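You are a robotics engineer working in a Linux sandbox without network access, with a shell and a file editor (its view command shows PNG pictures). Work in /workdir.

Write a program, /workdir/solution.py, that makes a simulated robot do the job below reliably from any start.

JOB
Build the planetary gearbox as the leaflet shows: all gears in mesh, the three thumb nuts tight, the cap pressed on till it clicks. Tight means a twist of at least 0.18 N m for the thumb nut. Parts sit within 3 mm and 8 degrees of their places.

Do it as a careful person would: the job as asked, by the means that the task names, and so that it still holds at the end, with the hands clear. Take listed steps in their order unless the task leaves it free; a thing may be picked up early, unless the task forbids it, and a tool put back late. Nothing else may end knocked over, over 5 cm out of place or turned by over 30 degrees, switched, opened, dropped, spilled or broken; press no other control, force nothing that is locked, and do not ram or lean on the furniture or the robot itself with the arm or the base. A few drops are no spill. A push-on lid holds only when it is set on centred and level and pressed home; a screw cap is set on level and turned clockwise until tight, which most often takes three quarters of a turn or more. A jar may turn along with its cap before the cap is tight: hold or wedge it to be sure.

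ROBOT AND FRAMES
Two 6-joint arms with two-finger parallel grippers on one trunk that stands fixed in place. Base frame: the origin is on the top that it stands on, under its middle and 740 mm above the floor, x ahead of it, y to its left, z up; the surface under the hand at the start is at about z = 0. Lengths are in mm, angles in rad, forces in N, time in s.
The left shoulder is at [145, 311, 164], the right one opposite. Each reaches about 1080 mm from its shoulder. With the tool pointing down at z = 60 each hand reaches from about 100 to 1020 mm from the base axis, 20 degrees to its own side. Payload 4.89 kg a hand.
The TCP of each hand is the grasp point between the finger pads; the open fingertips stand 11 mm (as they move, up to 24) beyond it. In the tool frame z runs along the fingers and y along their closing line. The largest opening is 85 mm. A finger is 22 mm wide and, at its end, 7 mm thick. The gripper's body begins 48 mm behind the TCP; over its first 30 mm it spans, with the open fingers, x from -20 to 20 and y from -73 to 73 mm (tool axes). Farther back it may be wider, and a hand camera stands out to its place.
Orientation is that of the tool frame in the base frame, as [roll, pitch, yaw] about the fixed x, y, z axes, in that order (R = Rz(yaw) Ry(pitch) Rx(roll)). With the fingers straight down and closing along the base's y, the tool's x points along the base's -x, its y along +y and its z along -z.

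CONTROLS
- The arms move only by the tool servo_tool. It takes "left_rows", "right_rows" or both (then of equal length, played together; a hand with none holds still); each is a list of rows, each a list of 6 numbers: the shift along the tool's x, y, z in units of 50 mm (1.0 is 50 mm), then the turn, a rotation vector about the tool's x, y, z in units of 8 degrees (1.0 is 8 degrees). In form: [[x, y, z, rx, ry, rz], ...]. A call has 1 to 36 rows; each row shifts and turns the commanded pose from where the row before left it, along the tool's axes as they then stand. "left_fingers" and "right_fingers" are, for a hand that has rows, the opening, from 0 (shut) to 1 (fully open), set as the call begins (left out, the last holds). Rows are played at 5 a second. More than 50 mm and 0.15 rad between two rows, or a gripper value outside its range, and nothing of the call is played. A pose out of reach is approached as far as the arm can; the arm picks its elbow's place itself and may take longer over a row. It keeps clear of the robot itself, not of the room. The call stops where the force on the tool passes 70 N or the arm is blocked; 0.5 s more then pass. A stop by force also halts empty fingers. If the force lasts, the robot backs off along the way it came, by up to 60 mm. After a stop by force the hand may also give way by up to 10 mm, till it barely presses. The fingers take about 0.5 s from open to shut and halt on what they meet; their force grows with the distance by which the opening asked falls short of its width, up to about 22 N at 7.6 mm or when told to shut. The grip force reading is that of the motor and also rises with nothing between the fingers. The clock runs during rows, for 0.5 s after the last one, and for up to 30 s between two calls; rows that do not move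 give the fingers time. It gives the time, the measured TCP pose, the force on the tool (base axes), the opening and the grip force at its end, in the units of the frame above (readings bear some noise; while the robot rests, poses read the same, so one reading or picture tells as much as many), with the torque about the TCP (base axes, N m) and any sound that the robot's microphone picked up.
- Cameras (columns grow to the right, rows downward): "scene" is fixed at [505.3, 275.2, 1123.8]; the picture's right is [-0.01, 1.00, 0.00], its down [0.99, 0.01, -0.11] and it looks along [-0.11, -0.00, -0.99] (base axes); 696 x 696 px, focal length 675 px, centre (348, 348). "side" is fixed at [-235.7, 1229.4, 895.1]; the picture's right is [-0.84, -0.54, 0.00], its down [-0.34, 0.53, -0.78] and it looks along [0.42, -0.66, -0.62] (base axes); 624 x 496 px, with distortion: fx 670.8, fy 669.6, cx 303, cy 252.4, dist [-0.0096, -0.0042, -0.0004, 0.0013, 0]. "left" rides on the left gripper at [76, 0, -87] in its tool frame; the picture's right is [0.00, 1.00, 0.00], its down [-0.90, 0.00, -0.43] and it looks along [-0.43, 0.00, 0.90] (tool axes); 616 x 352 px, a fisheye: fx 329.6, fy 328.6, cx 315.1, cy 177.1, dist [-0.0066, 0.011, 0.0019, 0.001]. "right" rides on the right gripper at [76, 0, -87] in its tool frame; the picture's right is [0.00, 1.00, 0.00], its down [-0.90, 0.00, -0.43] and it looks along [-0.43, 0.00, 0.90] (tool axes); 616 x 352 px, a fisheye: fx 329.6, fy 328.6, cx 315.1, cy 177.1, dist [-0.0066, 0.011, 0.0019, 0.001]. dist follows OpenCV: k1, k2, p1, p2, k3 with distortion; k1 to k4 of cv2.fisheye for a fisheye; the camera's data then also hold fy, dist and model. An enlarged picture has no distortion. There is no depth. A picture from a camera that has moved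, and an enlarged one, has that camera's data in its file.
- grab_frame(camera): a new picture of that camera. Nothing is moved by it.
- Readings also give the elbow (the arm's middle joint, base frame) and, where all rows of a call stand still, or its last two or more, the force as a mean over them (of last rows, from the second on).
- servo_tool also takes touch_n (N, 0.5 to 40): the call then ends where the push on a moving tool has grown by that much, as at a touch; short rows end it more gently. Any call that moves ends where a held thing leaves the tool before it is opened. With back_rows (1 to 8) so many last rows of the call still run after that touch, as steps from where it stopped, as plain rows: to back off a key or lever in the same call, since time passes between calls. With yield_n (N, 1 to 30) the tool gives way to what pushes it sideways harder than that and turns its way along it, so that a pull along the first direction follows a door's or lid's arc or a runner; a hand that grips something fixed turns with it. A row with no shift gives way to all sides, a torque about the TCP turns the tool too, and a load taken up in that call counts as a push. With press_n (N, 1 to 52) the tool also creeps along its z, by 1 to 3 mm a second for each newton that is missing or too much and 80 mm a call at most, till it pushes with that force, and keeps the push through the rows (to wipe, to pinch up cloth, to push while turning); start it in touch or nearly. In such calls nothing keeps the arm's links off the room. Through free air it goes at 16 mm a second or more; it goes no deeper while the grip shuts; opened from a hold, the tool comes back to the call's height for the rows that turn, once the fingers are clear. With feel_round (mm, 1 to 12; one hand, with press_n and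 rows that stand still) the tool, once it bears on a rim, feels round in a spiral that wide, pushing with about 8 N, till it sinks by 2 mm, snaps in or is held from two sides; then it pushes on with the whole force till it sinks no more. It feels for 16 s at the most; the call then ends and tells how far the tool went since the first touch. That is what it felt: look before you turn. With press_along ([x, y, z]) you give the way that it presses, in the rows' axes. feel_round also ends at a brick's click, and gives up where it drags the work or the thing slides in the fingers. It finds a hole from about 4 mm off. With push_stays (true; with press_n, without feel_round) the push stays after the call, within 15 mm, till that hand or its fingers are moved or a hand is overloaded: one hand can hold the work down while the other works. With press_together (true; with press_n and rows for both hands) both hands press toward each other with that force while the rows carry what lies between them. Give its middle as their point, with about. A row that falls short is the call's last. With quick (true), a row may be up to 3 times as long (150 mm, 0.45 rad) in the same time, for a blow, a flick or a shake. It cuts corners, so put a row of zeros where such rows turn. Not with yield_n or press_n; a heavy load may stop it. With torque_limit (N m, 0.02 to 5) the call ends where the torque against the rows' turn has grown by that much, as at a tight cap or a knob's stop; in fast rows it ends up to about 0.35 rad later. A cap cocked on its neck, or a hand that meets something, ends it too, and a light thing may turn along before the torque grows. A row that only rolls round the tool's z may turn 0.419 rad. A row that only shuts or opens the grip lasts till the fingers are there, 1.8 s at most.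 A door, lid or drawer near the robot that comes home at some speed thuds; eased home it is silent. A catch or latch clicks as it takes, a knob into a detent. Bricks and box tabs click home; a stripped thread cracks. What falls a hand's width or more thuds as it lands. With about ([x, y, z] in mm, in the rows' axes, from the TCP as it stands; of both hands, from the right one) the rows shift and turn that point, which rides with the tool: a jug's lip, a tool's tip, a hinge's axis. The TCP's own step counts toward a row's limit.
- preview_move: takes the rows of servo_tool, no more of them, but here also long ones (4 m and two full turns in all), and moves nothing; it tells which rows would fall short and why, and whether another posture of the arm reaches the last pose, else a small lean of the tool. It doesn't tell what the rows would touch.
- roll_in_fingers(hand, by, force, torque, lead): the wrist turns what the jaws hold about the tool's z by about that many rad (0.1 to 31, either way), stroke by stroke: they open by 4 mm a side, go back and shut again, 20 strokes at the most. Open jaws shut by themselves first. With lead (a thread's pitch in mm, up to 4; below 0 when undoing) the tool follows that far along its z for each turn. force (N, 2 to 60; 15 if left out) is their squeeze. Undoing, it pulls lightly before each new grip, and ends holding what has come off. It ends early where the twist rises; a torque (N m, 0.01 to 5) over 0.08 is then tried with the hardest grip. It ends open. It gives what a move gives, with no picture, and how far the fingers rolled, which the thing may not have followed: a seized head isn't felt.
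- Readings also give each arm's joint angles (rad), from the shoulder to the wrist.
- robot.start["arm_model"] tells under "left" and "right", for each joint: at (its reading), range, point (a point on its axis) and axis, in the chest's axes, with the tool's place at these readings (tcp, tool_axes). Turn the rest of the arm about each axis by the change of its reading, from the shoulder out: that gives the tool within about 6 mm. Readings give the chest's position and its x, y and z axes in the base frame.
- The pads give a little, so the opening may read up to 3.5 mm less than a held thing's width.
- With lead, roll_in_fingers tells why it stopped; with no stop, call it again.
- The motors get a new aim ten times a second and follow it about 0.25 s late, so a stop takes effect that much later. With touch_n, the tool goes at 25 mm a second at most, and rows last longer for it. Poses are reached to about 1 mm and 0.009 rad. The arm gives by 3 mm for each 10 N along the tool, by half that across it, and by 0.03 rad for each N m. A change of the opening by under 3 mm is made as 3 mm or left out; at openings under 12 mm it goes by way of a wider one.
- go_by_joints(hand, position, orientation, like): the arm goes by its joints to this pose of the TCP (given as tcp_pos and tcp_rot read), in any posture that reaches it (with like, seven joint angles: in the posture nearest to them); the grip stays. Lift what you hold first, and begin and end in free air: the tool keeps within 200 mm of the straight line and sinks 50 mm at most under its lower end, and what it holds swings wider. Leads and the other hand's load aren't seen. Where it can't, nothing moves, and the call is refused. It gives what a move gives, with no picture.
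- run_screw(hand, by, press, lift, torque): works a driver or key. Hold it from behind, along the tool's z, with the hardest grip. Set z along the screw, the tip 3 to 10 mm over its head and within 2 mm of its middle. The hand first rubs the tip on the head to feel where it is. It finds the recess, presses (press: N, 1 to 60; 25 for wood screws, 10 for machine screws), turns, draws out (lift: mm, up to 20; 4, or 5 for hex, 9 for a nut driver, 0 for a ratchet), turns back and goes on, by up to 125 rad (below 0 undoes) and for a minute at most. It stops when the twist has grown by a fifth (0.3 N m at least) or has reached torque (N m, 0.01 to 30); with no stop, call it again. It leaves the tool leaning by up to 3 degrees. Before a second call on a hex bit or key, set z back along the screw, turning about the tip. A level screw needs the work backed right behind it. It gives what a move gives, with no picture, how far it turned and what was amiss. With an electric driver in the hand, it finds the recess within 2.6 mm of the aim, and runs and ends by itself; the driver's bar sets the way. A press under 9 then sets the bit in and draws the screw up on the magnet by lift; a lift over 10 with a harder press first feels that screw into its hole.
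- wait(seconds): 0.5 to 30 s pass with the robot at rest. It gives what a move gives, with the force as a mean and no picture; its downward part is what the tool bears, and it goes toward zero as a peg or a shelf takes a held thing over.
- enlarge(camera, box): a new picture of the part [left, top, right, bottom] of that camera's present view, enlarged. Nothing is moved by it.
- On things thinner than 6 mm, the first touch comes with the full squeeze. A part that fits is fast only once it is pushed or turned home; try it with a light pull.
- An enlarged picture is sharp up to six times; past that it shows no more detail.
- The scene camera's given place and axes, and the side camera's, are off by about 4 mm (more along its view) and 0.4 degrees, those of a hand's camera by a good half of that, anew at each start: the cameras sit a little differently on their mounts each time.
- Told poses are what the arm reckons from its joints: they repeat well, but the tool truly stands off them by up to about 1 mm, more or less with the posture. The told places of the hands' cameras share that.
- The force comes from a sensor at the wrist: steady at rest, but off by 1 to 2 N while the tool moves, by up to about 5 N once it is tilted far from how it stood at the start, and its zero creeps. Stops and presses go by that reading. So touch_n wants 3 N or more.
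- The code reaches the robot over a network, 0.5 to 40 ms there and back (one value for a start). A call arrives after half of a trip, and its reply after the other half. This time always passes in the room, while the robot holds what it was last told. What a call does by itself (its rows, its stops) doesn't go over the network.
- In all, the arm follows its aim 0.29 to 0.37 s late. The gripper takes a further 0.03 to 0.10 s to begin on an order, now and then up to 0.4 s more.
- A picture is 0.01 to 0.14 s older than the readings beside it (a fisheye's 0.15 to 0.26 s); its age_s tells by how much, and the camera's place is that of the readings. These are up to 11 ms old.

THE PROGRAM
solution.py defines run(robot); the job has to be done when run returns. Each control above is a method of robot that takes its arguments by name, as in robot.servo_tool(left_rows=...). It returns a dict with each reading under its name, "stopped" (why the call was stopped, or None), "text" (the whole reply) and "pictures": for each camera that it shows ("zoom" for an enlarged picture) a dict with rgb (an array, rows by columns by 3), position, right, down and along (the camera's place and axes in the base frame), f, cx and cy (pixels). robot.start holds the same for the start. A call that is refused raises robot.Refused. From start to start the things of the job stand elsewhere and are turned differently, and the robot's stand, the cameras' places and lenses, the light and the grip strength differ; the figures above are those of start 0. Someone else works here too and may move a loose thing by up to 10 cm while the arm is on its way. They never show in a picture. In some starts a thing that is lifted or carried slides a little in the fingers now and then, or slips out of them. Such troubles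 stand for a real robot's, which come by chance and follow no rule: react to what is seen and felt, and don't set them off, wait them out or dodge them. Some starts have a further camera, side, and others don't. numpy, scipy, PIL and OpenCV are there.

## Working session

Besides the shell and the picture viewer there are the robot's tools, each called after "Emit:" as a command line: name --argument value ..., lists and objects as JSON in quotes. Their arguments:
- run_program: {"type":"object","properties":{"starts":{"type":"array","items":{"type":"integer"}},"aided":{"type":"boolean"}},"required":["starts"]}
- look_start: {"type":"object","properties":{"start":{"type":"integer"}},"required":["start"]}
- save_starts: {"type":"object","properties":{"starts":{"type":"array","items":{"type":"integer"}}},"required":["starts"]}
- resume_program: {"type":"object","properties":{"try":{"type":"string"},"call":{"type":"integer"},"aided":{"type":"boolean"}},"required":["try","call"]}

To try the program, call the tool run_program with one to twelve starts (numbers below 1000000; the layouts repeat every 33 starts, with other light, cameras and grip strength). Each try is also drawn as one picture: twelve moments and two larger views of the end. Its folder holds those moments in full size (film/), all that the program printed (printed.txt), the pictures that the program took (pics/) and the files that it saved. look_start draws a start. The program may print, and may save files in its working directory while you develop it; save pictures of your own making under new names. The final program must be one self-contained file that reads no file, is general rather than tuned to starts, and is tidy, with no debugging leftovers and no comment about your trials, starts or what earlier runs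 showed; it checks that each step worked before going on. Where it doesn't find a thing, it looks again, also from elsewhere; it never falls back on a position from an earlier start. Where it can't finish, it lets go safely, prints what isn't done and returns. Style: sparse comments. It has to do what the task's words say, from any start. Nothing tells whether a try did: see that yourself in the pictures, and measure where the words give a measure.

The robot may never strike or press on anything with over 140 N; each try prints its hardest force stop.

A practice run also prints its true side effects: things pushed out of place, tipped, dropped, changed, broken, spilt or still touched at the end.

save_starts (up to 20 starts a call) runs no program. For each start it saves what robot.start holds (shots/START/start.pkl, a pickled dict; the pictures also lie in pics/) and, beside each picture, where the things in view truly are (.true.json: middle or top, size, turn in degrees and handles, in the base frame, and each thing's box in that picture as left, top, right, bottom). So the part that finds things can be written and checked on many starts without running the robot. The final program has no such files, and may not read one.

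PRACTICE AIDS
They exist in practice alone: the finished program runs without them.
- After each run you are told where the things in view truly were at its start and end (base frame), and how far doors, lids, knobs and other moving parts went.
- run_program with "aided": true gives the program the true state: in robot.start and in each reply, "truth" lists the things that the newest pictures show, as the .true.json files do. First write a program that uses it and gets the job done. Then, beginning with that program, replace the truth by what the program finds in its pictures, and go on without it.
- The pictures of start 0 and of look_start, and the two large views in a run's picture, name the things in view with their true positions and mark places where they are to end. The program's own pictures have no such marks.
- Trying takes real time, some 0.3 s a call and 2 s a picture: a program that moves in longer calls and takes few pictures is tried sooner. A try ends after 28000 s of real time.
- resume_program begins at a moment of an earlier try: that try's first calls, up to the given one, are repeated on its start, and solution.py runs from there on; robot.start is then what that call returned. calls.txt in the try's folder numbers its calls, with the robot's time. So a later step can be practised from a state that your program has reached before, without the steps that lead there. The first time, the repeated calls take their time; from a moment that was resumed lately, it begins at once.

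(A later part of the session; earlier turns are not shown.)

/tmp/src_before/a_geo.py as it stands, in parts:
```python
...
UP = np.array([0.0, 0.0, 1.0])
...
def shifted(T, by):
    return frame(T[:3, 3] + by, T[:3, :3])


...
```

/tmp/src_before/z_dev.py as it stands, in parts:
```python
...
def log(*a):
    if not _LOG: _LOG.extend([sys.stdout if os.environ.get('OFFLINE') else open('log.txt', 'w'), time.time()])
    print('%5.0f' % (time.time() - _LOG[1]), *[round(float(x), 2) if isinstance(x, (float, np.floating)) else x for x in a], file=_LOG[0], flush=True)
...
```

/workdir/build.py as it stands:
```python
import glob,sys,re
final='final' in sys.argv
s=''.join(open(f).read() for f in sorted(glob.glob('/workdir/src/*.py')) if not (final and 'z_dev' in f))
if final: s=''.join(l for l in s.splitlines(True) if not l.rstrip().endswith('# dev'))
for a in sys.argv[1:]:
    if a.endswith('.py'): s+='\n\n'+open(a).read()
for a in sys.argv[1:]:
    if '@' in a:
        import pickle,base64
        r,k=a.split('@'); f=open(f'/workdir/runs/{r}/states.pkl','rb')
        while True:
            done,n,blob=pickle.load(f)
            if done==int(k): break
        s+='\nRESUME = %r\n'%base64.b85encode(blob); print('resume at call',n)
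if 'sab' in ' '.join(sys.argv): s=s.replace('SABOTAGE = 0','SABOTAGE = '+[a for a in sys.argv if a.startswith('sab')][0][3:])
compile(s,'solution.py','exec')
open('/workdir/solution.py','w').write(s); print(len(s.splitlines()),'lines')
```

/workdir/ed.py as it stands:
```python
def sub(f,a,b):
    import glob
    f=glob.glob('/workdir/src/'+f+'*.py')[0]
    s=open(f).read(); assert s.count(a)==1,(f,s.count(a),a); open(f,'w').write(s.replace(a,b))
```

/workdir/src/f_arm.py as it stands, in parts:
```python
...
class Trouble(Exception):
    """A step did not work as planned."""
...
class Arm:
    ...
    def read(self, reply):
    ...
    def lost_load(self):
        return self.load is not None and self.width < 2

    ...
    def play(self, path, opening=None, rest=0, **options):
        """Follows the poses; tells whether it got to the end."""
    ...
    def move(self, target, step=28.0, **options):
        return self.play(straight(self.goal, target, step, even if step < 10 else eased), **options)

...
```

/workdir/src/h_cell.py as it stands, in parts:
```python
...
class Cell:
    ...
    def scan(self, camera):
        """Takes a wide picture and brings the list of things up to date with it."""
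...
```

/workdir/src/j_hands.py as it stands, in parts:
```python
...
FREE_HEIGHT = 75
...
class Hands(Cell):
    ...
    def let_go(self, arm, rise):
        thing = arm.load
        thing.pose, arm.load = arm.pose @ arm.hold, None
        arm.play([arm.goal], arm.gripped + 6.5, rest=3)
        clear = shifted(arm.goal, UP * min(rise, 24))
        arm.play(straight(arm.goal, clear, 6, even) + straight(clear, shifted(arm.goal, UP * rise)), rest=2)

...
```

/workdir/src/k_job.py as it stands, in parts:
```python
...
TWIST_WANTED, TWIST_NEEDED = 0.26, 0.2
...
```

View /workdir/view/m.png

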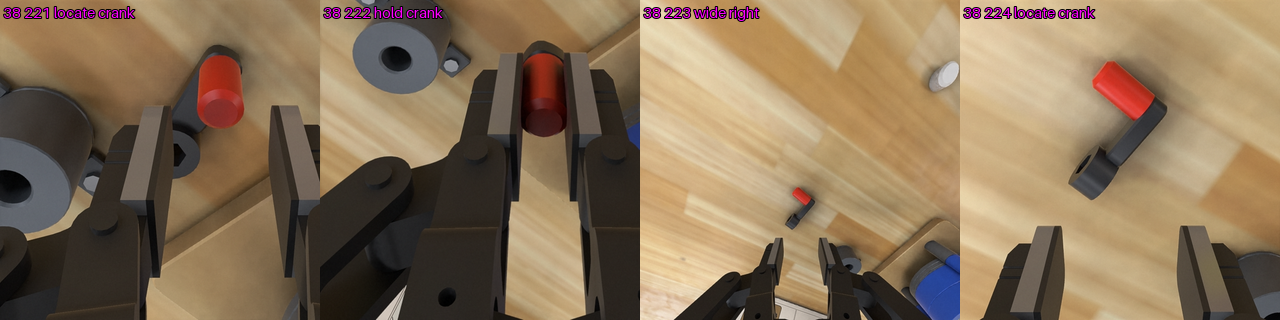

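```bash
cd /workdir && cat > e1.py <<'EOF'
from ed import sub
sub('j_', """        arm.move(shifted(target, UP * 12), 5, touch_n=6)
        arm.move(shifted(target, -UP * 0.8), 1.5, touch_n=4)
        self.let_go(arm, FREE_HEIGHT)
""", """        for height, step, force in ((12, 5, 6), (-0.8, 1.5, 4)):
            arm.move(shifted(target, UP * height), step, touch_n=force)
            if arm.lost_load():
                raise Trouble(f'the {thing.name} slipped out')
        self.let_go(arm, FREE_HEIGHT)
""")
sub('j_', """        arm.unloaded = arm.force[2]
        arm.play([arm.goal], 0, rest=3)
""", """        arm.play([arm.goal], 0, rest=3)
""")
sub('j_', """grip.width + 13)
        self.scan(arm)
        if thing not in""", """grip.width + 13)
        arm.unloaded = arm.force[2]
        self.scan(arm)
        if thing not in""")
sub('k_', "while mishaps < 12:", "while mishaps < MOST_MISHAPS:")
sub('k_', "TWIST_WANTED, TWIST_NEEDED = 0.26, 0.2\n", "TWIST_WANTED, TWIST_NEEDED = 0.26, 0.2\nMOST_MISHAPS = 16\nUNUSABLE_PICTURE = (ValueError, cv2.error)\n")
sub('k_', """            except (Trouble, self.robot.Refused) as error:
                log('TROUBLE', error)  # dev
""", """            except (Trouble, self.robot.Refused, *UNUSABLE_PICTURE) as error:
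                log('TROUBLE', error, '' if isinstance(error, Trouble) else __import__('traceback').format_exc())  # dev
""")
EOF
PYTHONPATH=. python3 e1.py && python3 build.py && python3 lint.py | grep -v "unused local"; grep -c "left the tool" runs/0{17,18,19,21,27,30}_*/log.txt | awk -F: '{s+=$2} END {print s}'
python3 - <<'EOF'
import glob,re
for f in sorted(glob.glob('/workdir/runs/0[123]*/log.txt')):
    r=f.split('/')[-2]
    if r[:3] not in ('017','018','019','021','027','030'): continue
    L=open(f).read().splitlines(); step=''
    for i,l in enumerate(L):
        if '=== STEP' in l: step=' '.join(l.split()[3:5])
        if '  play' in l and 'left the tool' in l and 'press_n' not in l and ' w 0.0' in l:
            prev=[x.split()[1] for x in L[max(0,i-6):i] if '  play' not in x]
            print(r,step,l[6:95],prev[-2:])
EOF
```

```text
2057 lines
undefined probe in run
unused __getattr__
unused globals ['run']
stored never read set()
own attrs unknown set()
long lines [1993, 1995, 2001, 2009, 2018, 2019, 2020, 2057]
170
017_start10 4 planet   play left 36 {} [275.6 184.  159.4] err [  -9.05 -115.91   -0.13] F [ 0.1 -0.5 -0.2] w  ['hold', 'travel']
017_start10 8 planet   play left 35 {} [373.4 123.9 133.2] err [  89.19 -174.9   -35.72] F [ 0.5 -0.5 -0.1] w  ['hold', 'travel']
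017_start26 10 planet   play right 36 {} [ 218.8 -509.6  113.1] err [-175.3   -52.2     0.07] F [-0.9 -1.1  0.1 ['put', 'travel']
017_start28 0 bearing   play left 9 {} [294.2 238.8 100.3] err [-0.74  0.22  0.22] F [-0.4  0.4  0.8] w 0.0 sto ['locate', 'locate']
018_start15 15 nut   play left 36 {'torque_limit': 0.3} [240.9 195.4 132.9] err [-0.59 -0.55  6.81] F [-0.2  ['stroke']
018_start15 15 nut   play left 9 {} [233.3 160.4 205.8] err [ 0.51 -0.36  0.19] F [-0.3  0.1 -0.1] w 0.0 sto ['locate', 'locate']
018_start15 15 nut   play left 36 {} [158.7  18.8 112.6] err [ -54.08 -115.82  -44.26] F [-0.6 -0.5 -0.3] w  ['hold', 'travel']
018_start16 14 nut   play right 36 {} [ 241.7 -103.5  138. ] err [-112.22  -88.15  -42.65] F [-0.2  0.3  0.  ['hold', 'travel']
018_start16 16 nut   play right 36 {} [ 428.8 -236.1  135.8] err [ 143.74 -161.69  -35.79] F [0.7 0.4 0.1] w ['travel', 'park']
018_start17 15 nut   play left 11 {'torque_limit': 0.3} [217.3 190.2 128.6] err [ 0.75 -0.41  1.37] F [ 0.8  ['stroke']
018_start17 15 nut   play left 36 {} [392.  346.6 140.3] err [-4.79 -8.52 33.05] F [-1.2  0.8  2.5] w 0.0 st ['put', 'travel']
018_start18 7 ring   play left 9 {} [224.9 516.1 107.2] err [ 0.63 -0.55 -2.39] F [0.1 0.4 0. ] w 0.0 stoppe ['locate', 'locate']
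018_start21 13 bearing   play left 29 {} [356.9 332.3 155.7] err [ 33.44 107.46 -42.67] F [-0.8  0.3  0. ] w 0.0 ['hold', 'travel']
018_start21 14 nut   play left 11 {'torque_limit': 0.3} [312.2 165.9 127.8] err [ 0.05 -0.16  0.48] F [-3.1  ['stroke']
018_start21 14 nut   play left 13 {} [190.2  52.3 197.6] err [-0.3  -0.35  0.97] F [-1.2  1.1  1.1] w 0.0 st ['travel', 'TROUBLE']
019_start14 15 nut   play right 13 {'torque_limit': 0.11} [452.9  24.2 128.9] err [ 0.79 -0.22 -0.82] F [ 2. ['stroke']
019_start15 4 planet   play left 9 {} [102.1  92.2 110.1] err [-0.6  -0.41  0.01] F [-0.2 -0.2  0.2] w 0.0 sto ['locate', 'locate']
019_start15 9 planet   play left 9 {} [396.   28.2 110. ] err [-0.29  0.09  0.05] F [0.3 0.  0.2] w 0.0 stoppe ['locate', 'locate']
019_start20 9 planet   play left 9 {} [488.1  59.7 105.4] err [-0.41  0.24 -4.56] F [-0.6  0.4  0.5] w 0.0 sto ['locate', 'locate']
019_start20 14 nut   play left 36 {} [437.5 104.  124.9] err [ 90.28  19.27 -44.8 ] F [-0.9 -0.4  0.8] w 0.0 ['hold', 'travel']
019_start21 13 bearing   play left 14 {} [487.2 541.3 103.5] err [91.09 40.13 -0.16] F [-0.4  0.5 -0.2] w 0.0 st ['put', 'travel']
019_start41 14 nut   play right 15 {'torque_limit': 0.11} [271.2 -35.3 128.1] err [-0.33 -0.69 -1.59] F [ 0. ['stroke']
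021_start30 0 bearing   play left 9 {} [364.5 283.2 100.7] err [-0.14  0.08  0.8 ] F [-0.2 -0.1 -0.4] w 0.0 sto ['locate', 'locate']
021_start37 11 sun   play right 36 {} [171.9 -85.8 143.1] err [-89.93 -65.77 -22.39] F [-0.7  0.2  0.3] w 0. ['hold', 'travel']
021_start37 15 nut   play right 36 {} [ 453.1 -136.7  183.1] err [ 128.36 -157.13    1.44] F [-0.3 -0.3  0.3 ['travel', 'park']
021_start52 0 bearing   play right 8 {} [358.  -71.9  89.8] err [ 0.28 -0.24 14.12] F [-0.1 -0.4  0.1] w 0.0 st ['hold', 'gearbox']
021_start56 7 ring   play right 9 {} [220.1 329.3 108.6] err [-0.73  0.53  0.61] F [ 0.   0.1 -0.2] w 0.0 st ['locate', 'locate']
021_start56 14 nut   play right 36 {} [ 445.  -140.7  124.6] err [ 24.61 -57.74 -20.94] F [ 0.8 -0.3  0.2] w ['travel', 'park']
021_start59 5 planet   play right 36 {} [ 524.2 -433.2  116. ] err [ 115.07 -161.46  -21.75] F [ 0.5 -0.4 -0.1 ['hold', 'travel']
027_start101 4 planet   play left 9 {} [476.2 187.8 105.8] err [-0.28 -0.06 -5.09] F [ 0.5 -0.3 -0.6] w 0.0 sto ['locate', 'locate']
027_start102 15 nut   play right 10 {} [317.2 -59.8 159.4] err [-55.77  -2.63 -20.52] F [-0.8 -0.5 -0.5] w 0. ['travel', 'park']
027_start109 9 planet   play left 33 {} [268.5 195.5 153.8] err [-62.11 -78.33 -14.44] F [-0.4  0.2 -0.4] w 0.0 ['hold', 'travel']
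027_start111 14 nut   play left 36 {} [398.4 214.6 139.6] err [ 94.14  33.68 -37.46] F [ 0.5 -0.8 -0.7] w 0.0 ['hold', 'travel']
027_start38 13 bearing   play left 9 {} [510.8 461.   51.6] err [ -0.46  -0.66 -51.51] F [ 0.5 -0.9  0. ] w 0.0  ['locate', 'locate']
027_start38 16 nut   play right 36 {} [364.1 -79.  115.2] err [127.72 -75.02 -64.03] F [1.3 0.6 1.6] w 0.0 s ['travel', 'park']
030_start104 0 bearing   play left 36 {} [380.  234.1 124.8] err [34.87 55.99 -8.54] F [ 0.  -1.   0.5] w 0.0 st ['travel', 'park']
030_start113 2 ring   play left 9 {} [140.7 122.3 100.1] err [-0.33  0.49 -7.07] F [-0.2  0.5 -0.1] w 0.0 sto ['locate', 'locate']
030_start113 4 planet   play right 36 {} [279.4 -37.3 161.6] err [-49.45 -14.28   0.46] F [-0.6 -0.9  0. ] w 0. ['hold', 'travel']
030_start116 4 planet   play left 36 {} [319.3  56.4 158.7] err [ 94.71 -60.27  -0.67] F [ 0.4  0.  -0.1] w 0.0 ['hold', 'travel']
030_start38 17 crank   play right 13 {'touch_n': 6} [ 268.3 -218.6   85.8] err [-0.38 -0.14 38.27] F [1.2 0.5  ['put', 'travel']
```

```bash
cd /workdir; OFFLINE=1 timeout 550 python3 dry.py 15 2>&1 | tail -5
```

```text
15 13s 7:travel left [232. 118. 181.] yaw 122.51 extra 0.37 37
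```

Emit:
run_program --starts '[121,122,123,124,125,126,127,128,129,130,131,132]'

```text
start 121: the program ran to its end; ended at 1352 s after 741 calls; force stops 0; side effects: none; picture: runs/031_start121/film.png
truly, at the start (base frame, mm): gearbox base middle [254.0, 73.0, 54.0], turned 89.0 degrees; ring gear middle [161.0, 234.0, 12.0], turned -175.0 degrees; ring gear middle [272.0, 416.0, 12.0], turned -123.0 degrees; output carrier middle [327.0, -171.0, 24.0], turned 170.0 degrees; middle carrier middle [277.0, -337.0, 20.0], turned 33.0 degrees; planet gear middle [161.0, -292.0, 9.0], turned -159.0 degrees; planet gear middle [116.0, 41.0, 9.0], turned -5.0 degrees; planet gear middle [193.0, -169.0, 9.0], turned -41.0 degrees; planet gear middle [23.0, -181.0, 9.0], turned -20.0 degrees; planet gear middle [406.0, -98.0, 9.0], turned 38.0 degrees; planet gear middle [161.0, -43.0, 9.0], turned -69.0 degrees; sun gear middle [262.0, -233.0, 28.0], turned -47.0 degrees; gearbox lid middle [403.0, 241.0, 8.0], turned -180.0 degrees; ball bearing middle [507.0, 416.0, 4.0], turned 93.0 degrees; ball bearing middle [435.0, 422.0, 4.0], turned 59.0 degrees; gearbox crank middle [478.0, -237.0, 16.0], turned -96.0 degrees
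truly, at the end (base frame, mm): gearbox base middle [253.0, 74.0, 54.0], turned 88.0 degrees; ring gear middle [251.0, 74.0, 59.0], turned 88.0 degrees; ring gear middle [261.0, 68.0, 83.0], turned -152.0 degrees; output carrier middle [266.0, 74.0, 45.0], turned 89.0 degrees; middle carrier middle [266.0, 75.0, 72.0], turned 91.0 degrees; planet gear middle [244.0, 48.0, 85.0], turned -140.0 degrees; planet gear middle [243.0, 100.0, 61.0], turned 73.0 degrees; planet gear middle [243.0, 49.0, 61.0], turned 133.0 degrees; planet gear middle [288.0, 75.0, 85.0], turned 98.0 degrees; planet gear middle [243.0, 100.0, 85.0], turned -20.0 degrees; planet gear middle [288.0, 74.0, 61.0], turned -109.0 degrees; sun gear middle [258.0, 74.0, 104.0], turned 157.0 degrees; gearbox lid middle [261.0, 68.0, 102.0], turned -152.0 degrees; ball bearing middle [258.0, 74.0, 109.0], turned 163.0 degrees; ball bearing middle [258.0, 74.0, 43.0], turned 170.0 degrees; gearbox crank middle [256.0, 90.0, 128.0], turned 97.0 degrees

start 122: the program ran to its end; ended at 1341 s after 706 calls; force stops 0; side effects: none; picture: runs/031_start122/film.png
truly, at the start (base frame, mm): gearbox base middle [324.0, 12.0, 54.0], turned -91.0 degrees; ring gear middle [299.0, 167.0, 12.0], turned -92.0 degrees; ring gear middle [235.0, 369.0, 12.0], turned 126.0 degrees; output carrier middle [293.0, -144.0, 24.0], turned 127.0 degrees; middle carrier middle [342.0, -330.0, 20.0], turned -100.0 degrees; planet gear middle [319.0, -445.0, 9.0], turned -177.0 degrees; planet gear middle [181.0, -78.0, 9.0], turned 146.0 degrees; planet gear middle [189.0, 75.0, 9.0], turned -57.0 degrees; planet gear middle [519.0, -21.0, 9.0], turned 58.0 degrees; planet gear middle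 [255.0, -263.0, 9.0], turned 161.0 degrees; planet gear middle [485.0, -298.0, 9.0], turned 158.0 degrees; sun gear middle [517.0, -119.0, 28.0], turned -86.0 degrees; gearbox lid middle [467.0, 299.0, 8.0], turned 33.0 degrees; ball bearing middle [386.0, 423.0, 4.0], turned -102.0 degrees; ball bearing middle [576.0, 429.0, 4.0], turned -100.0 degrees; gearbox crank middle [433.0, -415.0, 16.0], turned -122.0 degrees
truly, at the end (base frame, mm): gearbox base middle [324.0, 12.0, 54.0], turned -92.0 degrees; ring gear middle [326.0, 12.0, 59.0], turned -91.0 degrees; ring gear middle [316.0, 7.0, 83.0], turned 149.0 degrees; output carrier middle [323.0, 6.0, 45.0], turned 29.0 degrees; middle carrier middle [323.0, 19.0, 72.0], turned 151.0 degrees; planet gear middle [335.0, -13.0, 85.0], turned -80.0 degrees; planet gear middle [334.0, -14.0, 61.0], turned -166.0 degrees; planet gear middle [334.0, 38.0, 61.0], turned 162.0 degrees; planet gear middle [334.0, 38.0, 85.0], turned -83.0 degrees; planet gear middle [289.0, 12.0, 85.0], turned 129.0 degrees; planet gear middle [289.0, 13.0, 61.0], turned -48.0 degrees; sun gear middle [319.0, 13.0, 104.0], turned 98.0 degrees; gearbox lid middle [316.0, 18.0, 102.0], turned 29.0 degrees; ball bearing middle [319.0, 12.0, 43.0], turned -41.0 degrees; ball bearing middle [319.0, 12.0, 109.0], turned -160.0 degrees; gearbox crank middle [321.0, -4.0, 128.0], turned -83.0 degrees

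start 123: the program ran to its end; ended at 1251 s after 654 calls; force stops 0; side effects: none; picture: runs/031_start123/film.png
truly, at the start (base frame, mm): gearbox base middle [185.0, -49.0, 54.0], turned 161.0 degrees; ring gear middle [245.0, 144.0, 12.0], turned -84.0 degrees; ring gear middle [224.0, 316.0, 12.0], turned 44.0 degrees; output carrier middle [367.0, -88.0, 24.0], turned -178.0 degrees; middle carrier middle [234.0, -432.0, 20.0], turned -111.0 degrees; planet gear middle [400.0, -432.0, 9.0], turned -42.0 degrees; planet gear middle [142.0, -195.0, 9.0], turned -126.0 degrees; planet gear middle [416.0, -337.0, 9.0], turned -100.0 degrees; planet gear middle [443.0, -240.0, 9.0], turned -80.0 degrees; planet gear middle [514.0, -412.0, 9.0], turned 109.0 degrees; planet gear middle [244.0, -243.0, 9.0], turned 103.0 degrees; sun gear middle [468.0, -157.0, 28.0], turned -131.0 degrees; gearbox lid middle [409.0, 219.0, 8.0], turned -103.0 degrees; ball bearing middle [483.0, 16.0, 4.0], turned -174.0 degrees; ball bearing middle [578.0, 350.0, 4.0], turned -83.0 degrees; gearbox crank middle [450.0, -53.0, 16.0], turned 66.0 degrees
truly, at the end (base frame, mm): gearbox base middle [186.0, -49.0, 54.0], turned 160.0 degrees; ring gear middle [194.0, -43.0, 59.0], turned -80.0 degrees; ring gear middle [194.0, -43.0, 83.0], turned -80.0 degrees; output carrier middle [181.0, -46.0, 45.0], turned -80.0 degrees; middle carrier middle [193.0, -50.0, 72.0], turned 41.0 degrees; planet gear middle [159.0, -50.0, 61.0], turned -65.0 degrees; planet gear middle [207.0, -67.0, 85.0], turned -38.0 degrees; planet gear middle [207.0, -67.0, 61.0], turned -6.0 degrees; planet gear middle [198.0, -16.0, 61.0], turned -64.0 degrees; planet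 gear middle [159.0, -50.0, 85.0], turned -96.0 degrees; planet gear middle [198.0, -16.0, 85.0], turned -36.0 degrees; sun gear middle [188.0, -44.0, 104.0], turned 43.0 degrees; gearbox lid middle [183.0, -39.0, 102.0], turned 40.0 degrees; ball bearing middle [188.0, -44.0, 43.0], turned -164.0 degrees; ball bearing middle [188.0, -44.0, 109.0], turned 68.0 degrees; gearbox crank middle [172.0, -39.0, 128.0], turned 163.0 degrees

start 124: the program ran to its end; ended at 1175 s after 626 calls; force stops 3, the hardest at 70 N; side effects: none; picture: runs/031_start124/film.png
truly, at the start (base frame, mm): gearbox base middle [311.0, 288.0, 54.0], turned -79.0 degrees; ring gear middle [261.0, 473.0, 12.0], turned -91.0 degrees; ring gear middle [306.0, 663.0, 12.0], turned -43.0 degrees; output carrier middle [81.0, 179.0, 24.0], turned 32.0 degrees; middle carrier middle [329.0, 7.0, 20.0], turned -69.0 degrees; planet gear middle [411.0, 73.0, 9.0], turned 164.0 degrees; planet gear middle [172.0, 193.0, 9.0], turned -13.0 degrees; planet gear middle [284.0, 119.0, 9.0], turned -145.0 degrees; planet gear middle [493.0, 221.0, 9.0], turned -162.0 degrees; planet gear middle [445.0, 278.0, 9.0], turned -13.0 degrees; planet gear middle [272.0, -92.0, 9.0], turned -128.0 degrees; sun gear middle [231.0, -6.0, 28.0], turned 142.0 degrees; gearbox lid middle [417.0, 501.0, 8.0], turned -20.0 degrees; ball bearing middle [442.0, 643.0, 4.0], turned 110.0 degrees; ball bearing middle [517.0, 695.0, 4.0], turned 33.0 degrees; gearbox crank middle [116.0, 83.0, 16.0], turned -118.0 degrees
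truly, at the end (base frame, mm): gearbox base middle [310.0, 289.0, 54.0], turned -80.0 degrees; ring gear middle [301.0, 293.0, 83.0], turned 40.0 degrees; ring gear middle [312.0, 290.0, 59.0], turned -80.0 degrees; output carrier middle [307.0, 296.0, 45.0], turned 161.0 degrees; middle carrier middle [310.0, 283.0, 72.0], turned 43.0 degrees; planet gear middle [276.0, 282.0, 85.0], turned -38.0 degrees; planet gear middle [314.0, 317.0, 85.0], turned -158.0 degrees; planet gear middle [276.0, 283.0, 61.0], turned -154.0 degrees; planet gear middle [315.0, 317.0, 61.0], turned -96.0 degrees; planet gear middle [325.0, 266.0, 61.0], turned -96.0 degrees; planet gear middle [325.0, 267.0, 85.0], turned -39.0 degrees; sun gear middle [305.0, 289.0, 104.0], turned 48.0 degrees; gearbox lid middle [301.0, 294.0, 102.0], turned 40.0 degrees; ball bearing middle [305.0, 289.0, 43.0], turned 167.0 degrees; ball bearing middle [305.0, 288.0, 109.0], turned 90.0 degrees; gearbox crank middle [310.0, 273.0, 128.0], turned -72.0 degrees

start 125: the program ran to its end; ended at 1331 s after 704 calls; force stops 1, the hardest at 70 N; side effects: none; picture: runs/031_start125/film.png
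truly, at the start (base frame, mm): gearbox base middle [320.0, -100.0, 54.0], turned -90.0 degrees; ring gear middle [282.0, 81.0, 12.0], turned -84.0 degrees; ring gear middle [221.0, 264.0, 12.0], turned -89.0 degrees; output carrier middle [407.0, -224.0, 24.0], turned 7.0 degrees; middle carrier middle [488.0, -54.0, 20.0], turned 68.0 degrees; planet gear middle [330.0, -361.0, 9.0], turned -113.0 degrees; planet gear middle [550.0, -470.0, 9.0], turned -1.0 degrees; planet gear middle [362.0, -450.0, 9.0], turned -120.0 degrees; planet gear middle [93.0, -295.0, 9.0], turned 13.0 degrees; planet gear middle [226.0, -429.0, 9.0], turned 125.0 degrees; planet gear middle [204.0, -511.0, 9.0], turned 174.0 degrees; sun gear middle [502.0, -264.0, 28.0], turned -37.0 degrees; gearbox lid middle [447.0, 117.0, 8.0], turned -27.0 degrees; ball bearing middle [415.0, 311.0, 4.0], turned 136.0 degrees; ball bearing middle [631.0, 206.0, 4.0], turned 73.0 degrees; gearbox crank middle [100.0, -539.0, 16.0], turned 12.0 degrees
truly, at the end (base frame, mm): gearbox base middle [319.0, -101.0, 54.0], turned -90.0 degrees; ring gear middle [321.0, -101.0, 59.0], turned -90.0 degrees; ring gear middle [321.0, -101.0, 83.0], turned -90.0 degrees; output carrier middle [318.0, -94.0, 45.0], turned 149.0 degrees; middle carrier middle [318.0, -94.0, 72.0], turned 146.0 degrees; planet gear middle [284.0, -100.0, 61.0], turned 48.0 degrees; planet gear middle [330.0, -75.0, 61.0], turned -135.0 degrees; planet gear middle [329.0, -127.0, 61.0], turned -13.0 degrees; planet gear middle [327.0, -127.0, 85.0], turned 24.0 degrees; planet gear middle [285.0, -98.0, 85.0], turned -67.0 degrees; planet gear middle [331.0, -76.0, 85.0], turned 23.0 degrees; sun gear middle [314.0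, -101.0, 104.0], turned -137.0 degrees; gearbox lid middle [310.0, -107.0, 102.0], turned 150.0 degrees; ball bearing middle [314.0, -101.0, 43.0], turned -73.0 degrees; ball bearing middle [314.0, -101.0, 109.0], turned -107.0 degrees; gearbox crank middle [318.0, -117.0, 128.0], turned -76.0 degrees

start 126: the program ran to its end; ended at 1300 s after 685 calls; force stops 2, the hardest at 70 N; side effects: none; picture: runs/031_start126/film.png
truly, at the start (base frame, mm): gearbox base middle [310.0, 48.0, 54.0], turned -91.0 degrees; ring gear middle [213.0, 235.0, 12.0], turned -12.0 degrees; ring gear middle [262.0, 422.0, 12.0], turned -169.0 degrees; output carrier middle [294.0, -92.0, 24.0], turned -13.0 degrees; middle carrier middle [326.0, -420.0, 20.0], turned 99.0 degrees; planet gear middle [443.0, 63.0, 9.0], turned -53.0 degrees; planet gear middle [207.0, -145.0, 9.0], turned -35.0 degrees; planet gear middle [150.0, 116.0, 9.0], turned 82.0 degrees; planet gear middle [462.0, 142.0, 9.0], turned 34.0 degrees; planet gear middle [427.0, -161.0, 9.0], turned -55.0 degrees; planet gear middle [188.0, -283.0, 9.0], turned 29.0 degrees; sun gear middle [85.0, -71.0, 28.0], turned 127.0 degrees; gearbox lid middle [384.0, 268.0, 8.0], turned 0.0 degrees; ball bearing middle [348.0, 168.0, 4.0], turned -154.0 degrees; ball bearing middle [438.0, 480.0, 4.0], turned -19.0 degrees; gearbox crank middle [518.0, -293.0, 16.0], turned 39.0 degrees
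truly, at the end (base frame, mm): gearbox base middle [310.0, 47.0, 54.0], turned -93.0 degrees; ring gear middle [301.0, 41.0, 59.0], turned 147.0 degrees; ring gear middle [301.0, 41.0, 83.0], turned 147.0 degrees; output carrier middle [309.0, 53.0, 45.0], turned 145.0 degrees; middle carrier middle [298.0, 47.0, 72.0], turned -98.0 degrees; planet gear middle [275.0, 49.0, 61.0], turned -75.0 degrees; planet gear middle [318.0, 20.0, 61.0], turned -165.0 degrees; planet gear middle [323.0, 70.0, 85.0], turned -69.0 degrees; planet gear middle [322.0, 71.0, 61.0], turned -106.0 degrees; planet gear middle [316.0, 19.0, 85.0], turned 20.0 degrees; planet gear middle [276.0, 50.0, 85.0], turned -159.0 degrees; sun gear middle [305.0, 46.0, 104.0], turned 39.0 degrees; gearbox lid middle [312.0, 46.0, 102.0], turned -93.0 degrees; ball bearing middle [305.0, 47.0, 43.0], turned 84.0 degrees; ball bearing middle [305.0, 46.0, 109.0], turned 97.0 degrees; gearbox crank middle [307.0, 30.0, 128.0], turned -80.0 degrees

start 127: the program ran to its end; ended at 1296 s after 681 calls; force stops 0; side effects: none; picture: runs/031_start127/film.png
truly, at the start (base frame, mm): gearbox base middle [192.0, -32.0, 54.0], turned 171.0 degrees; ring gear middle [260.0, 133.0, 12.0], turned -89.0 degrees; ring gear middle [194.0, 283.0, 12.0], turned -178.0 degrees; output carrier middle [369.0, -281.0, 24.0], turned -96.0 degrees; middle carrier middle [32.0, -279.0, 20.0], turned -52.0 degrees; planet gear middle [337.0, 21.0, 9.0], turned -117.0 degrees; planet gear middle [422.0, -90.0, 9.0], turned 158.0 degrees; planet gear middle [230.0, -184.0, 9.0], turned -66.0 degrees; planet gear middle [504.0, -294.0, 9.0], turned 91.0 degrees; planet gear middle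 [130.0, -171.0, 9.0], turned 70.0 degrees; planet gear middle [231.0, -382.0, 9.0], turned -112.0 degrees; sun gear middle [205.0, -319.0, 28.0], turned -30.0 degrees; gearbox lid middle [434.0, 182.0, 8.0], turned -32.0 degrees; ball bearing middle [576.0, 323.0, 4.0], turned 129.0 degrees; ball bearing middle [295.0, 238.0, 4.0], turned -132.0 degrees; gearbox crank middle [486.0, -216.0, 16.0], turned -104.0 degrees
truly, at the end (base frame, mm): gearbox base middle [190.0, -34.0, 54.0], turned 169.0 degrees; ring gear middle [189.0, -36.0, 59.0], turned 169.0 degrees; ring gear middle [190.0, -36.0, 83.0], turned 170.0 degrees; output carrier middle [183.0, -31.0, 45.0], turned -70.0 degrees; middle carrier middle [183.0, -32.0, 72.0], turned -66.0 degrees; planet gear middle [193.0, 1.0, 85.0], turned -37.0 degrees; planet gear middle [213.0, -48.0, 61.0], turned -118.0 degrees; planet gear middle [195.0, 1.0, 61.0], turned -59.0 degrees; planet gear middle [162.0, -39.0, 61.0], turned -87.0 degrees; planet gear middle [163.0, -41.0, 85.0], turned -93.0 degrees; planet gear middle [214.0, -46.0, 85.0], turned 25.0 degrees; sun gear middle [190.0, -29.0, 104.0], turned -21.0 degrees; gearbox lid middle [197.0, -27.0, 102.0], turned -71.0 degrees; ball bearing middle [191.0, -29.0, 109.0], turned 126.0 degrees; ball bearing middle [190.0, -29.0, 43.0], turned 172.0 degrees; gearbox crank middle [175.0, -23.0, 128.0], turned 159.0 degrees

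start 128: the program ran to its end; ended at 1224 s after 636 calls; force stops 0; side effects: none; picture: runs/031_start128/film.png
truly, at the start (base frame, mm): gearbox base middle [274.0, 9.0, 54.0], turned -168.0 degrees; ring gear middle [292.0, 185.0, 12.0], turned -90.0 degrees; ring gear middle [234.0, 364.0, 12.0], turned -4.0 degrees; output carrier middle [476.0, -214.0, 24.0], turned 13.0 degrees; middle carrier middle [435.0, -348.0, 20.0], turned 120.0 degrees; planet gear middle [284.0, -313.0, 9.0], turned 81.0 degrees; planet gear middle [242.0, -381.0, 9.0], turned 65.0 degrees; planet gear middle [346.0, -266.0, 9.0], turned 60.0 degrees; planet gear middle [490.0, 29.0, 9.0], turned 42.0 degrees; planet gear middle [81.0, -180.0, 9.0], turned 136.0 degrees; planet gear middle [134.0, -84.0, 9.0], turned -14.0 degrees; sun gear middle [390.0, -477.0, 28.0], turned -99.0 degrees; gearbox lid middle [479.0, 170.0, 8.0], turned -22.0 degrees; ball bearing middle [102.0, 98.0, 4.0], turned -33.0 degrees; ball bearing middle [360.0, 326.0, 4.0], turned 72.0 degrees; gearbox crank middle [317.0, -185.0, 16.0], turned 103.0 degrees
truly, at the end (base frame, mm): gearbox base middle [272.0, 7.0, 54.0], turned -168.0 degrees; ring gear middle [272.0, 6.0, 59.0], turned -167.0 degrees; ring gear middle [276.0, 17.0, 83.0], turned -47.0 degrees; output carrier middle [269.0, 20.0, 45.0], turned -166.0 degrees; middle carrier middle [266.0, 7.0, 72.0], turned -45.0 degrees; planet gear middle [300.0, 5.0, 85.0], turned 22.0 degrees; planet gear middle [263.0, 41.0, 85.0], turned 174.0 degrees; planet gear middle [249.0, -8.0, 61.0], turned -125.0 degrees; planet gear middle [264.0, 42.0, 61.0], turned -94.0 degrees; planet gear middle [250.0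, -9.0, 85.0], turned -38.0 degrees; planet gear middle [299.0, 4.0, 61.0], turned -64.0 degrees; sun gear middle [271.0, 12.0, 104.0], turned 142.0 degrees; gearbox lid middle [264.0, 14.0, 102.0], turned 72.0 degrees; ball bearing middle [271.0, 12.0, 43.0], turned 129.0 degrees; ball bearing middle [271.0, 12.0, 109.0], turned -4.0 degrees; gearbox crank middle [256.0, 6.0, 128.0], turned -158.0 degrees

start 129: the program ran to its end; ended at 1296 s after 724 calls; force stops 0; side effects: none; picture: runs/031_start129/film.png
truly, at the start (base frame, mm): gearbox base middle [160.0, 0.0, 54.0], turned -98.0 degrees; ring gear middle [292.0, 185.0, 12.0], turned -90.0 degrees; ring gear middle [220.0, 378.0, 12.0], turned 2.0 degrees; output carrier middle [389.0, 69.0, 24.0], turned 91.0 degrees; middle carrier middle [352.0, -94.0, 20.0], turned -54.0 degrees; planet gear middle [401.0, -262.0, 9.0], turned -159.0 degrees; planet gear middle [89.0, -139.0, 9.0], turned -125.0 degrees; planet gear middle [150.0, -200.0, 9.0], turned -108.0 degrees; planet gear middle [323.0, -423.0, 9.0], turned -9.0 degrees; planet gear middle [146.0, -264.0, 9.0], turned 171.0 degrees; planet gear middle [268.0, -166.0, 9.0], turned 129.0 degrees; sun gear middle [441.0, -485.0, 28.0], turned -34.0 degrees; gearbox lid middle [450.0, 240.0, 8.0], turned 80.0 degrees; ball bearing middle [418.0, 405.0, 4.0], turned -79.0 degrees; ball bearing middle [345.0, 361.0, 4.0], turned 23.0 degrees; gearbox crank middle [471.0, -243.0, 16.0], turned 77.0 degrees
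truly, at the end (base frame, mm): gearbox base middle [160.0, 0.0, 54.0], turned -98.0 degrees; ring gear middle [162.0, -1.0, 59.0], turned -98.0 degrees; ring gear middle [162.0, -1.0, 83.0], turned -98.0 degrees; output carrier middle [160.0, 6.0, 45.0], turned 141.0 degrees; middle carrier middle [160.0, 6.0, 72.0], turned 141.0 degrees; planet gear middle [173.0, 23.0, 61.0], turned 38.0 degrees; planet gear middle [125.0, 4.0, 61.0], turned -173.0 degrees; planet gear middle [174.0, 23.0, 85.0], turned 98.0 degrees; planet gear middle [166.0, -28.0, 85.0], turned 72.0 degrees; planet gear middle [125.0, 5.0, 85.0], turned 129.0 degrees; planet gear middle [166.0, -28.0, 61.0], turned 8.0 degrees; sun gear middle [155.0, 0.0, 104.0], turned 17.0 degrees; gearbox lid middle [162.0, 0.0, 102.0], turned -98.0 degrees; ball bearing middle [155.0, 1.0, 109.0], turned 48.0 degrees; ball bearing middle [155.0, 0.0, 43.0], turned -133.0 degrees; gearbox crank middle [151.0, -16.0, 128.0], turned -103.0 degrees

start 130: the program ran to its end; ended at 1231 s after 653 calls; force stops 0; side effects: none; picture: runs/031_start130/film.png
truly, at the start (base frame, mm): gearbox base middle [303.0, 20.0, 54.0], turned -86.0 degrees; ring gear middle [292.0, 185.0, 12.0], turned -90.0 degrees; ring gear middle [381.0, 352.0, 12.0], turned -25.0 degrees; output carrier middle [262.0, -120.0, 24.0], turned 15.0 degrees; middle carrier middle [363.0, -266.0, 20.0], turned -34.0 degrees; planet gear middle [241.0, -229.0, 9.0], turned -138.0 degrees; planet gear middle [543.0, -265.0, 9.0], turned -7.0 degrees; planet gear middle [156.0, -274.0, 9.0], turned -155.0 degrees; planet gear middle [147.0, -61.0, 9.0], turned 94.0 degrees; planet gear middle [54.0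, -73.0, 9.0], turned 79.0 degrees; planet gear middle [503.0, -96.0, 9.0], turned 59.0 degrees; sun gear middle [487.0, -371.0, 28.0], turned 111.0 degrees; gearbox lid middle [448.0, 221.0, 8.0], turned -30.0 degrees; ball bearing middle [69.0, 185.0, 4.0], turned -29.0 degrees; ball bearing middle [603.0, 266.0, 4.0], turned 158.0 degrees; gearbox crank middle [270.0, -337.0, 16.0], turned -102.0 degrees
truly, at the end (base frame, mm): gearbox base middle [304.0, 19.0, 54.0], turned -87.0 degrees; ring gear middle [306.0, 20.0, 59.0], turned -88.0 degrees; ring gear middle [306.0, 20.0, 83.0], turned -88.0 degrees; output carrier middle [303.0, 26.0, 45.0], turned 152.0 degrees; middle carrier middle [303.0, 26.0, 72.0], turned 151.0 degrees; planet gear middle [315.0, -7.0, 61.0], turned -72.0 degrees; planet gear middle [314.0, 45.0, 61.0], turned 18.0 degrees; planet gear middle [270.0, 18.0, 85.0], turned 168.0 degrees; planet gear middle [270.0, 18.0, 61.0], turned 78.0 degrees; planet gear middle [315.0, -6.0, 85.0], turned 78.0 degrees; planet gear middle [314.0, 45.0, 85.0], turned -71.0 degrees; sun gear middle [299.0, 19.0, 104.0], turned -29.0 degrees; gearbox lid middle [296.0, 25.0, 102.0], turned 32.0 degrees; ball bearing middle [300.0, 19.0, 43.0], turned -148.0 degrees; ball bearing middle [300.0, 19.0, 109.0], turned 110.0 degrees; gearbox crank middle [300.0, 3.0, 128.0], turned -89.0 degrees

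start 131: the program ran to its end; ended at 1261 s after 645 calls; force stops 0; side effects: none; picture: runs/031_start131/film.png
truly, at the start (base frame, mm): gearbox base middle [320.0, 100.0, 54.0], turned -90.0 degrees; ring gear middle [98.0, 182.0, 12.0], turned -176.0 degrees; ring gear middle [232.0, 368.0, 12.0], turned -27.0 degrees; output carrier middle [368.0, -50.0, 30.0], turned -90.0 degrees; middle carrier middle [350.0, -364.0, 20.0], turned -86.0 degrees; planet gear middle [451.0, 74.0, 9.0], turned 15.0 degrees; planet gear middle [347.0, -287.0, 9.0], turned -118.0 degrees; planet gear middle [489.0, -308.0, 9.0], turned 41.0 degrees; planet gear middle [273.0, -76.0, 9.0], turned -89.0 degrees; planet gear middle [458.0, -48.0, 9.0], turned -98.0 degrees; planet gear middle [229.0, -234.0, 9.0], turned 114.0 degrees; sun gear middle [470.0, -146.0, 28.0], turned 17.0 degrees; gearbox lid middle [419.0, 295.0, 8.0], turned -47.0 degrees; ball bearing middle [427.0, 486.0, 4.0], turned 163.0 degrees; ball bearing middle [635.0, 460.0, 4.0], turned -82.0 degrees; gearbox crank middle [585.0, -79.0, 16.0], turned 82.0 degrees
truly, at the end (base frame, mm): gearbox base middle [321.0, 100.0, 54.0], turned -90.0 degrees; ring gear middle [312.0, 106.0, 59.0], turned 30.0 degrees; ring gear middle [312.0, 106.0, 83.0], turned 30.0 degrees; output carrier middle [319.0, 107.0, 45.0], turned 150.0 degrees; middle carrier middle [320.0, 94.0, 72.0], turned 30.0 degrees; planet gear middle [331.0, 126.0, 61.0], turned -135.0 degrees; planet gear middle [331.0, 75.0, 61.0], turned 164.0 degrees; planet gear middle [286.0, 101.0, 85.0], turned -164.0 degrees; planet gear middle [286.0, 100.0, 61.0], turned 75.0 degrees; planet gear middle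 [331.0, 74.0, 85.0], turned -17.0 degrees; planet gear middle [331.0, 126.0, 85.0], turned 136.0 degrees; sun gear middle [316.0, 101.0, 104.0], turned 90.0 degrees; gearbox lid middle [312.0, 95.0, 102.0], turned 150.0 degrees; ball bearing middle [316.0, 101.0, 43.0], turned 0.0 degrees; ball bearing middle [316.0, 100.0, 109.0], turned -171.0 degrees; gearbox crank middle [316.0, 84.0, 128.0], turned -90.0 degrees

start 132: the program ran to its end; ended at 1370 s after 699 calls; force stops 0; side effects: none; picture: runs/031_start132/film.png
truly, at the start (base frame, mm): gearbox base middle [307.0, 279.0, 54.0], turned -91.0 degrees; ring gear middle [224.0, 482.0, 12.0], turned -71.0 degrees; ring gear middle [160.0, 670.0, 12.0], turned 177.0 degrees; output carrier middle [455.0, 352.0, 24.0], turned -24.0 degrees; middle carrier middle [638.0, 72.0, 20.0], turned 86.0 degrees; planet gear middle [470.0, -8.0, 9.0], turned 37.0 degrees; planet gear middle [192.0, 209.0, 9.0], turned 7.0 degrees; planet gear middle [177.0, 295.0, 9.0], turned 50.0 degrees; planet gear middle [485.0, 160.0, 9.0], turned -180.0 degrees; planet gear middle [496.0, 93.0, 9.0], turned 148.0 degrees; planet gear middle [478.0, 252.0, 9.0], turned -109.0 degrees; sun gear middle [138.0, -66.0, 28.0], turned 55.0 degrees; gearbox lid middle [392.0, 495.0, 8.0], turned 171.0 degrees; ball bearing middle [356.0, 609.0, 4.0], turned -177.0 degrees; ball bearing middle [439.0, 605.0, 4.0], turned 7.0 degrees; gearbox crank middle [99.0, 161.0, 16.0], turned -12.0 degrees
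truly, at the end (base frame, mm): gearbox base middle [308.0, 281.0, 54.0], turned -92.0 degrees; ring gear middle [299.0, 275.0, 83.0], turned 149.0 degrees; ring gear middle [300.0, 287.0, 59.0], turned 29.0 degrees; output carrier middle [296.0, 281.0, 45.0], turned -91.0 degrees; middle carrier middle [307.0, 275.0, 72.0], turned 31.0 degrees; planet gear middle [318.0, 307.0, 85.0], turned -110.0 degrees; planet gear middle [274.0, 281.0, 85.0], turned 160.0 degrees; planet gear middle [319.0, 256.0, 85.0], turned 128.0 degrees; planet gear middle [274.0, 282.0, 61.0], turned -17.0 degrees; planet gear middle [318.0, 255.0, 61.0], turned 73.0 degrees; planet gear middle [319.0, 307.0, 61.0], turned 72.0 degrees; sun gear middle [303.0, 281.0, 104.0], turned 38.0 degrees; gearbox lid middle [310.0, 281.0, 102.0], turned -92.0 degrees; ball bearing middle [303.0, 281.0, 43.0], turned -125.0 degrees; ball bearing middle [303.0, 281.0, 109.0], turned 140.0 degrees; gearbox crank middle [306.0, 265.0, 128.0], turned -82.0 degrees
```

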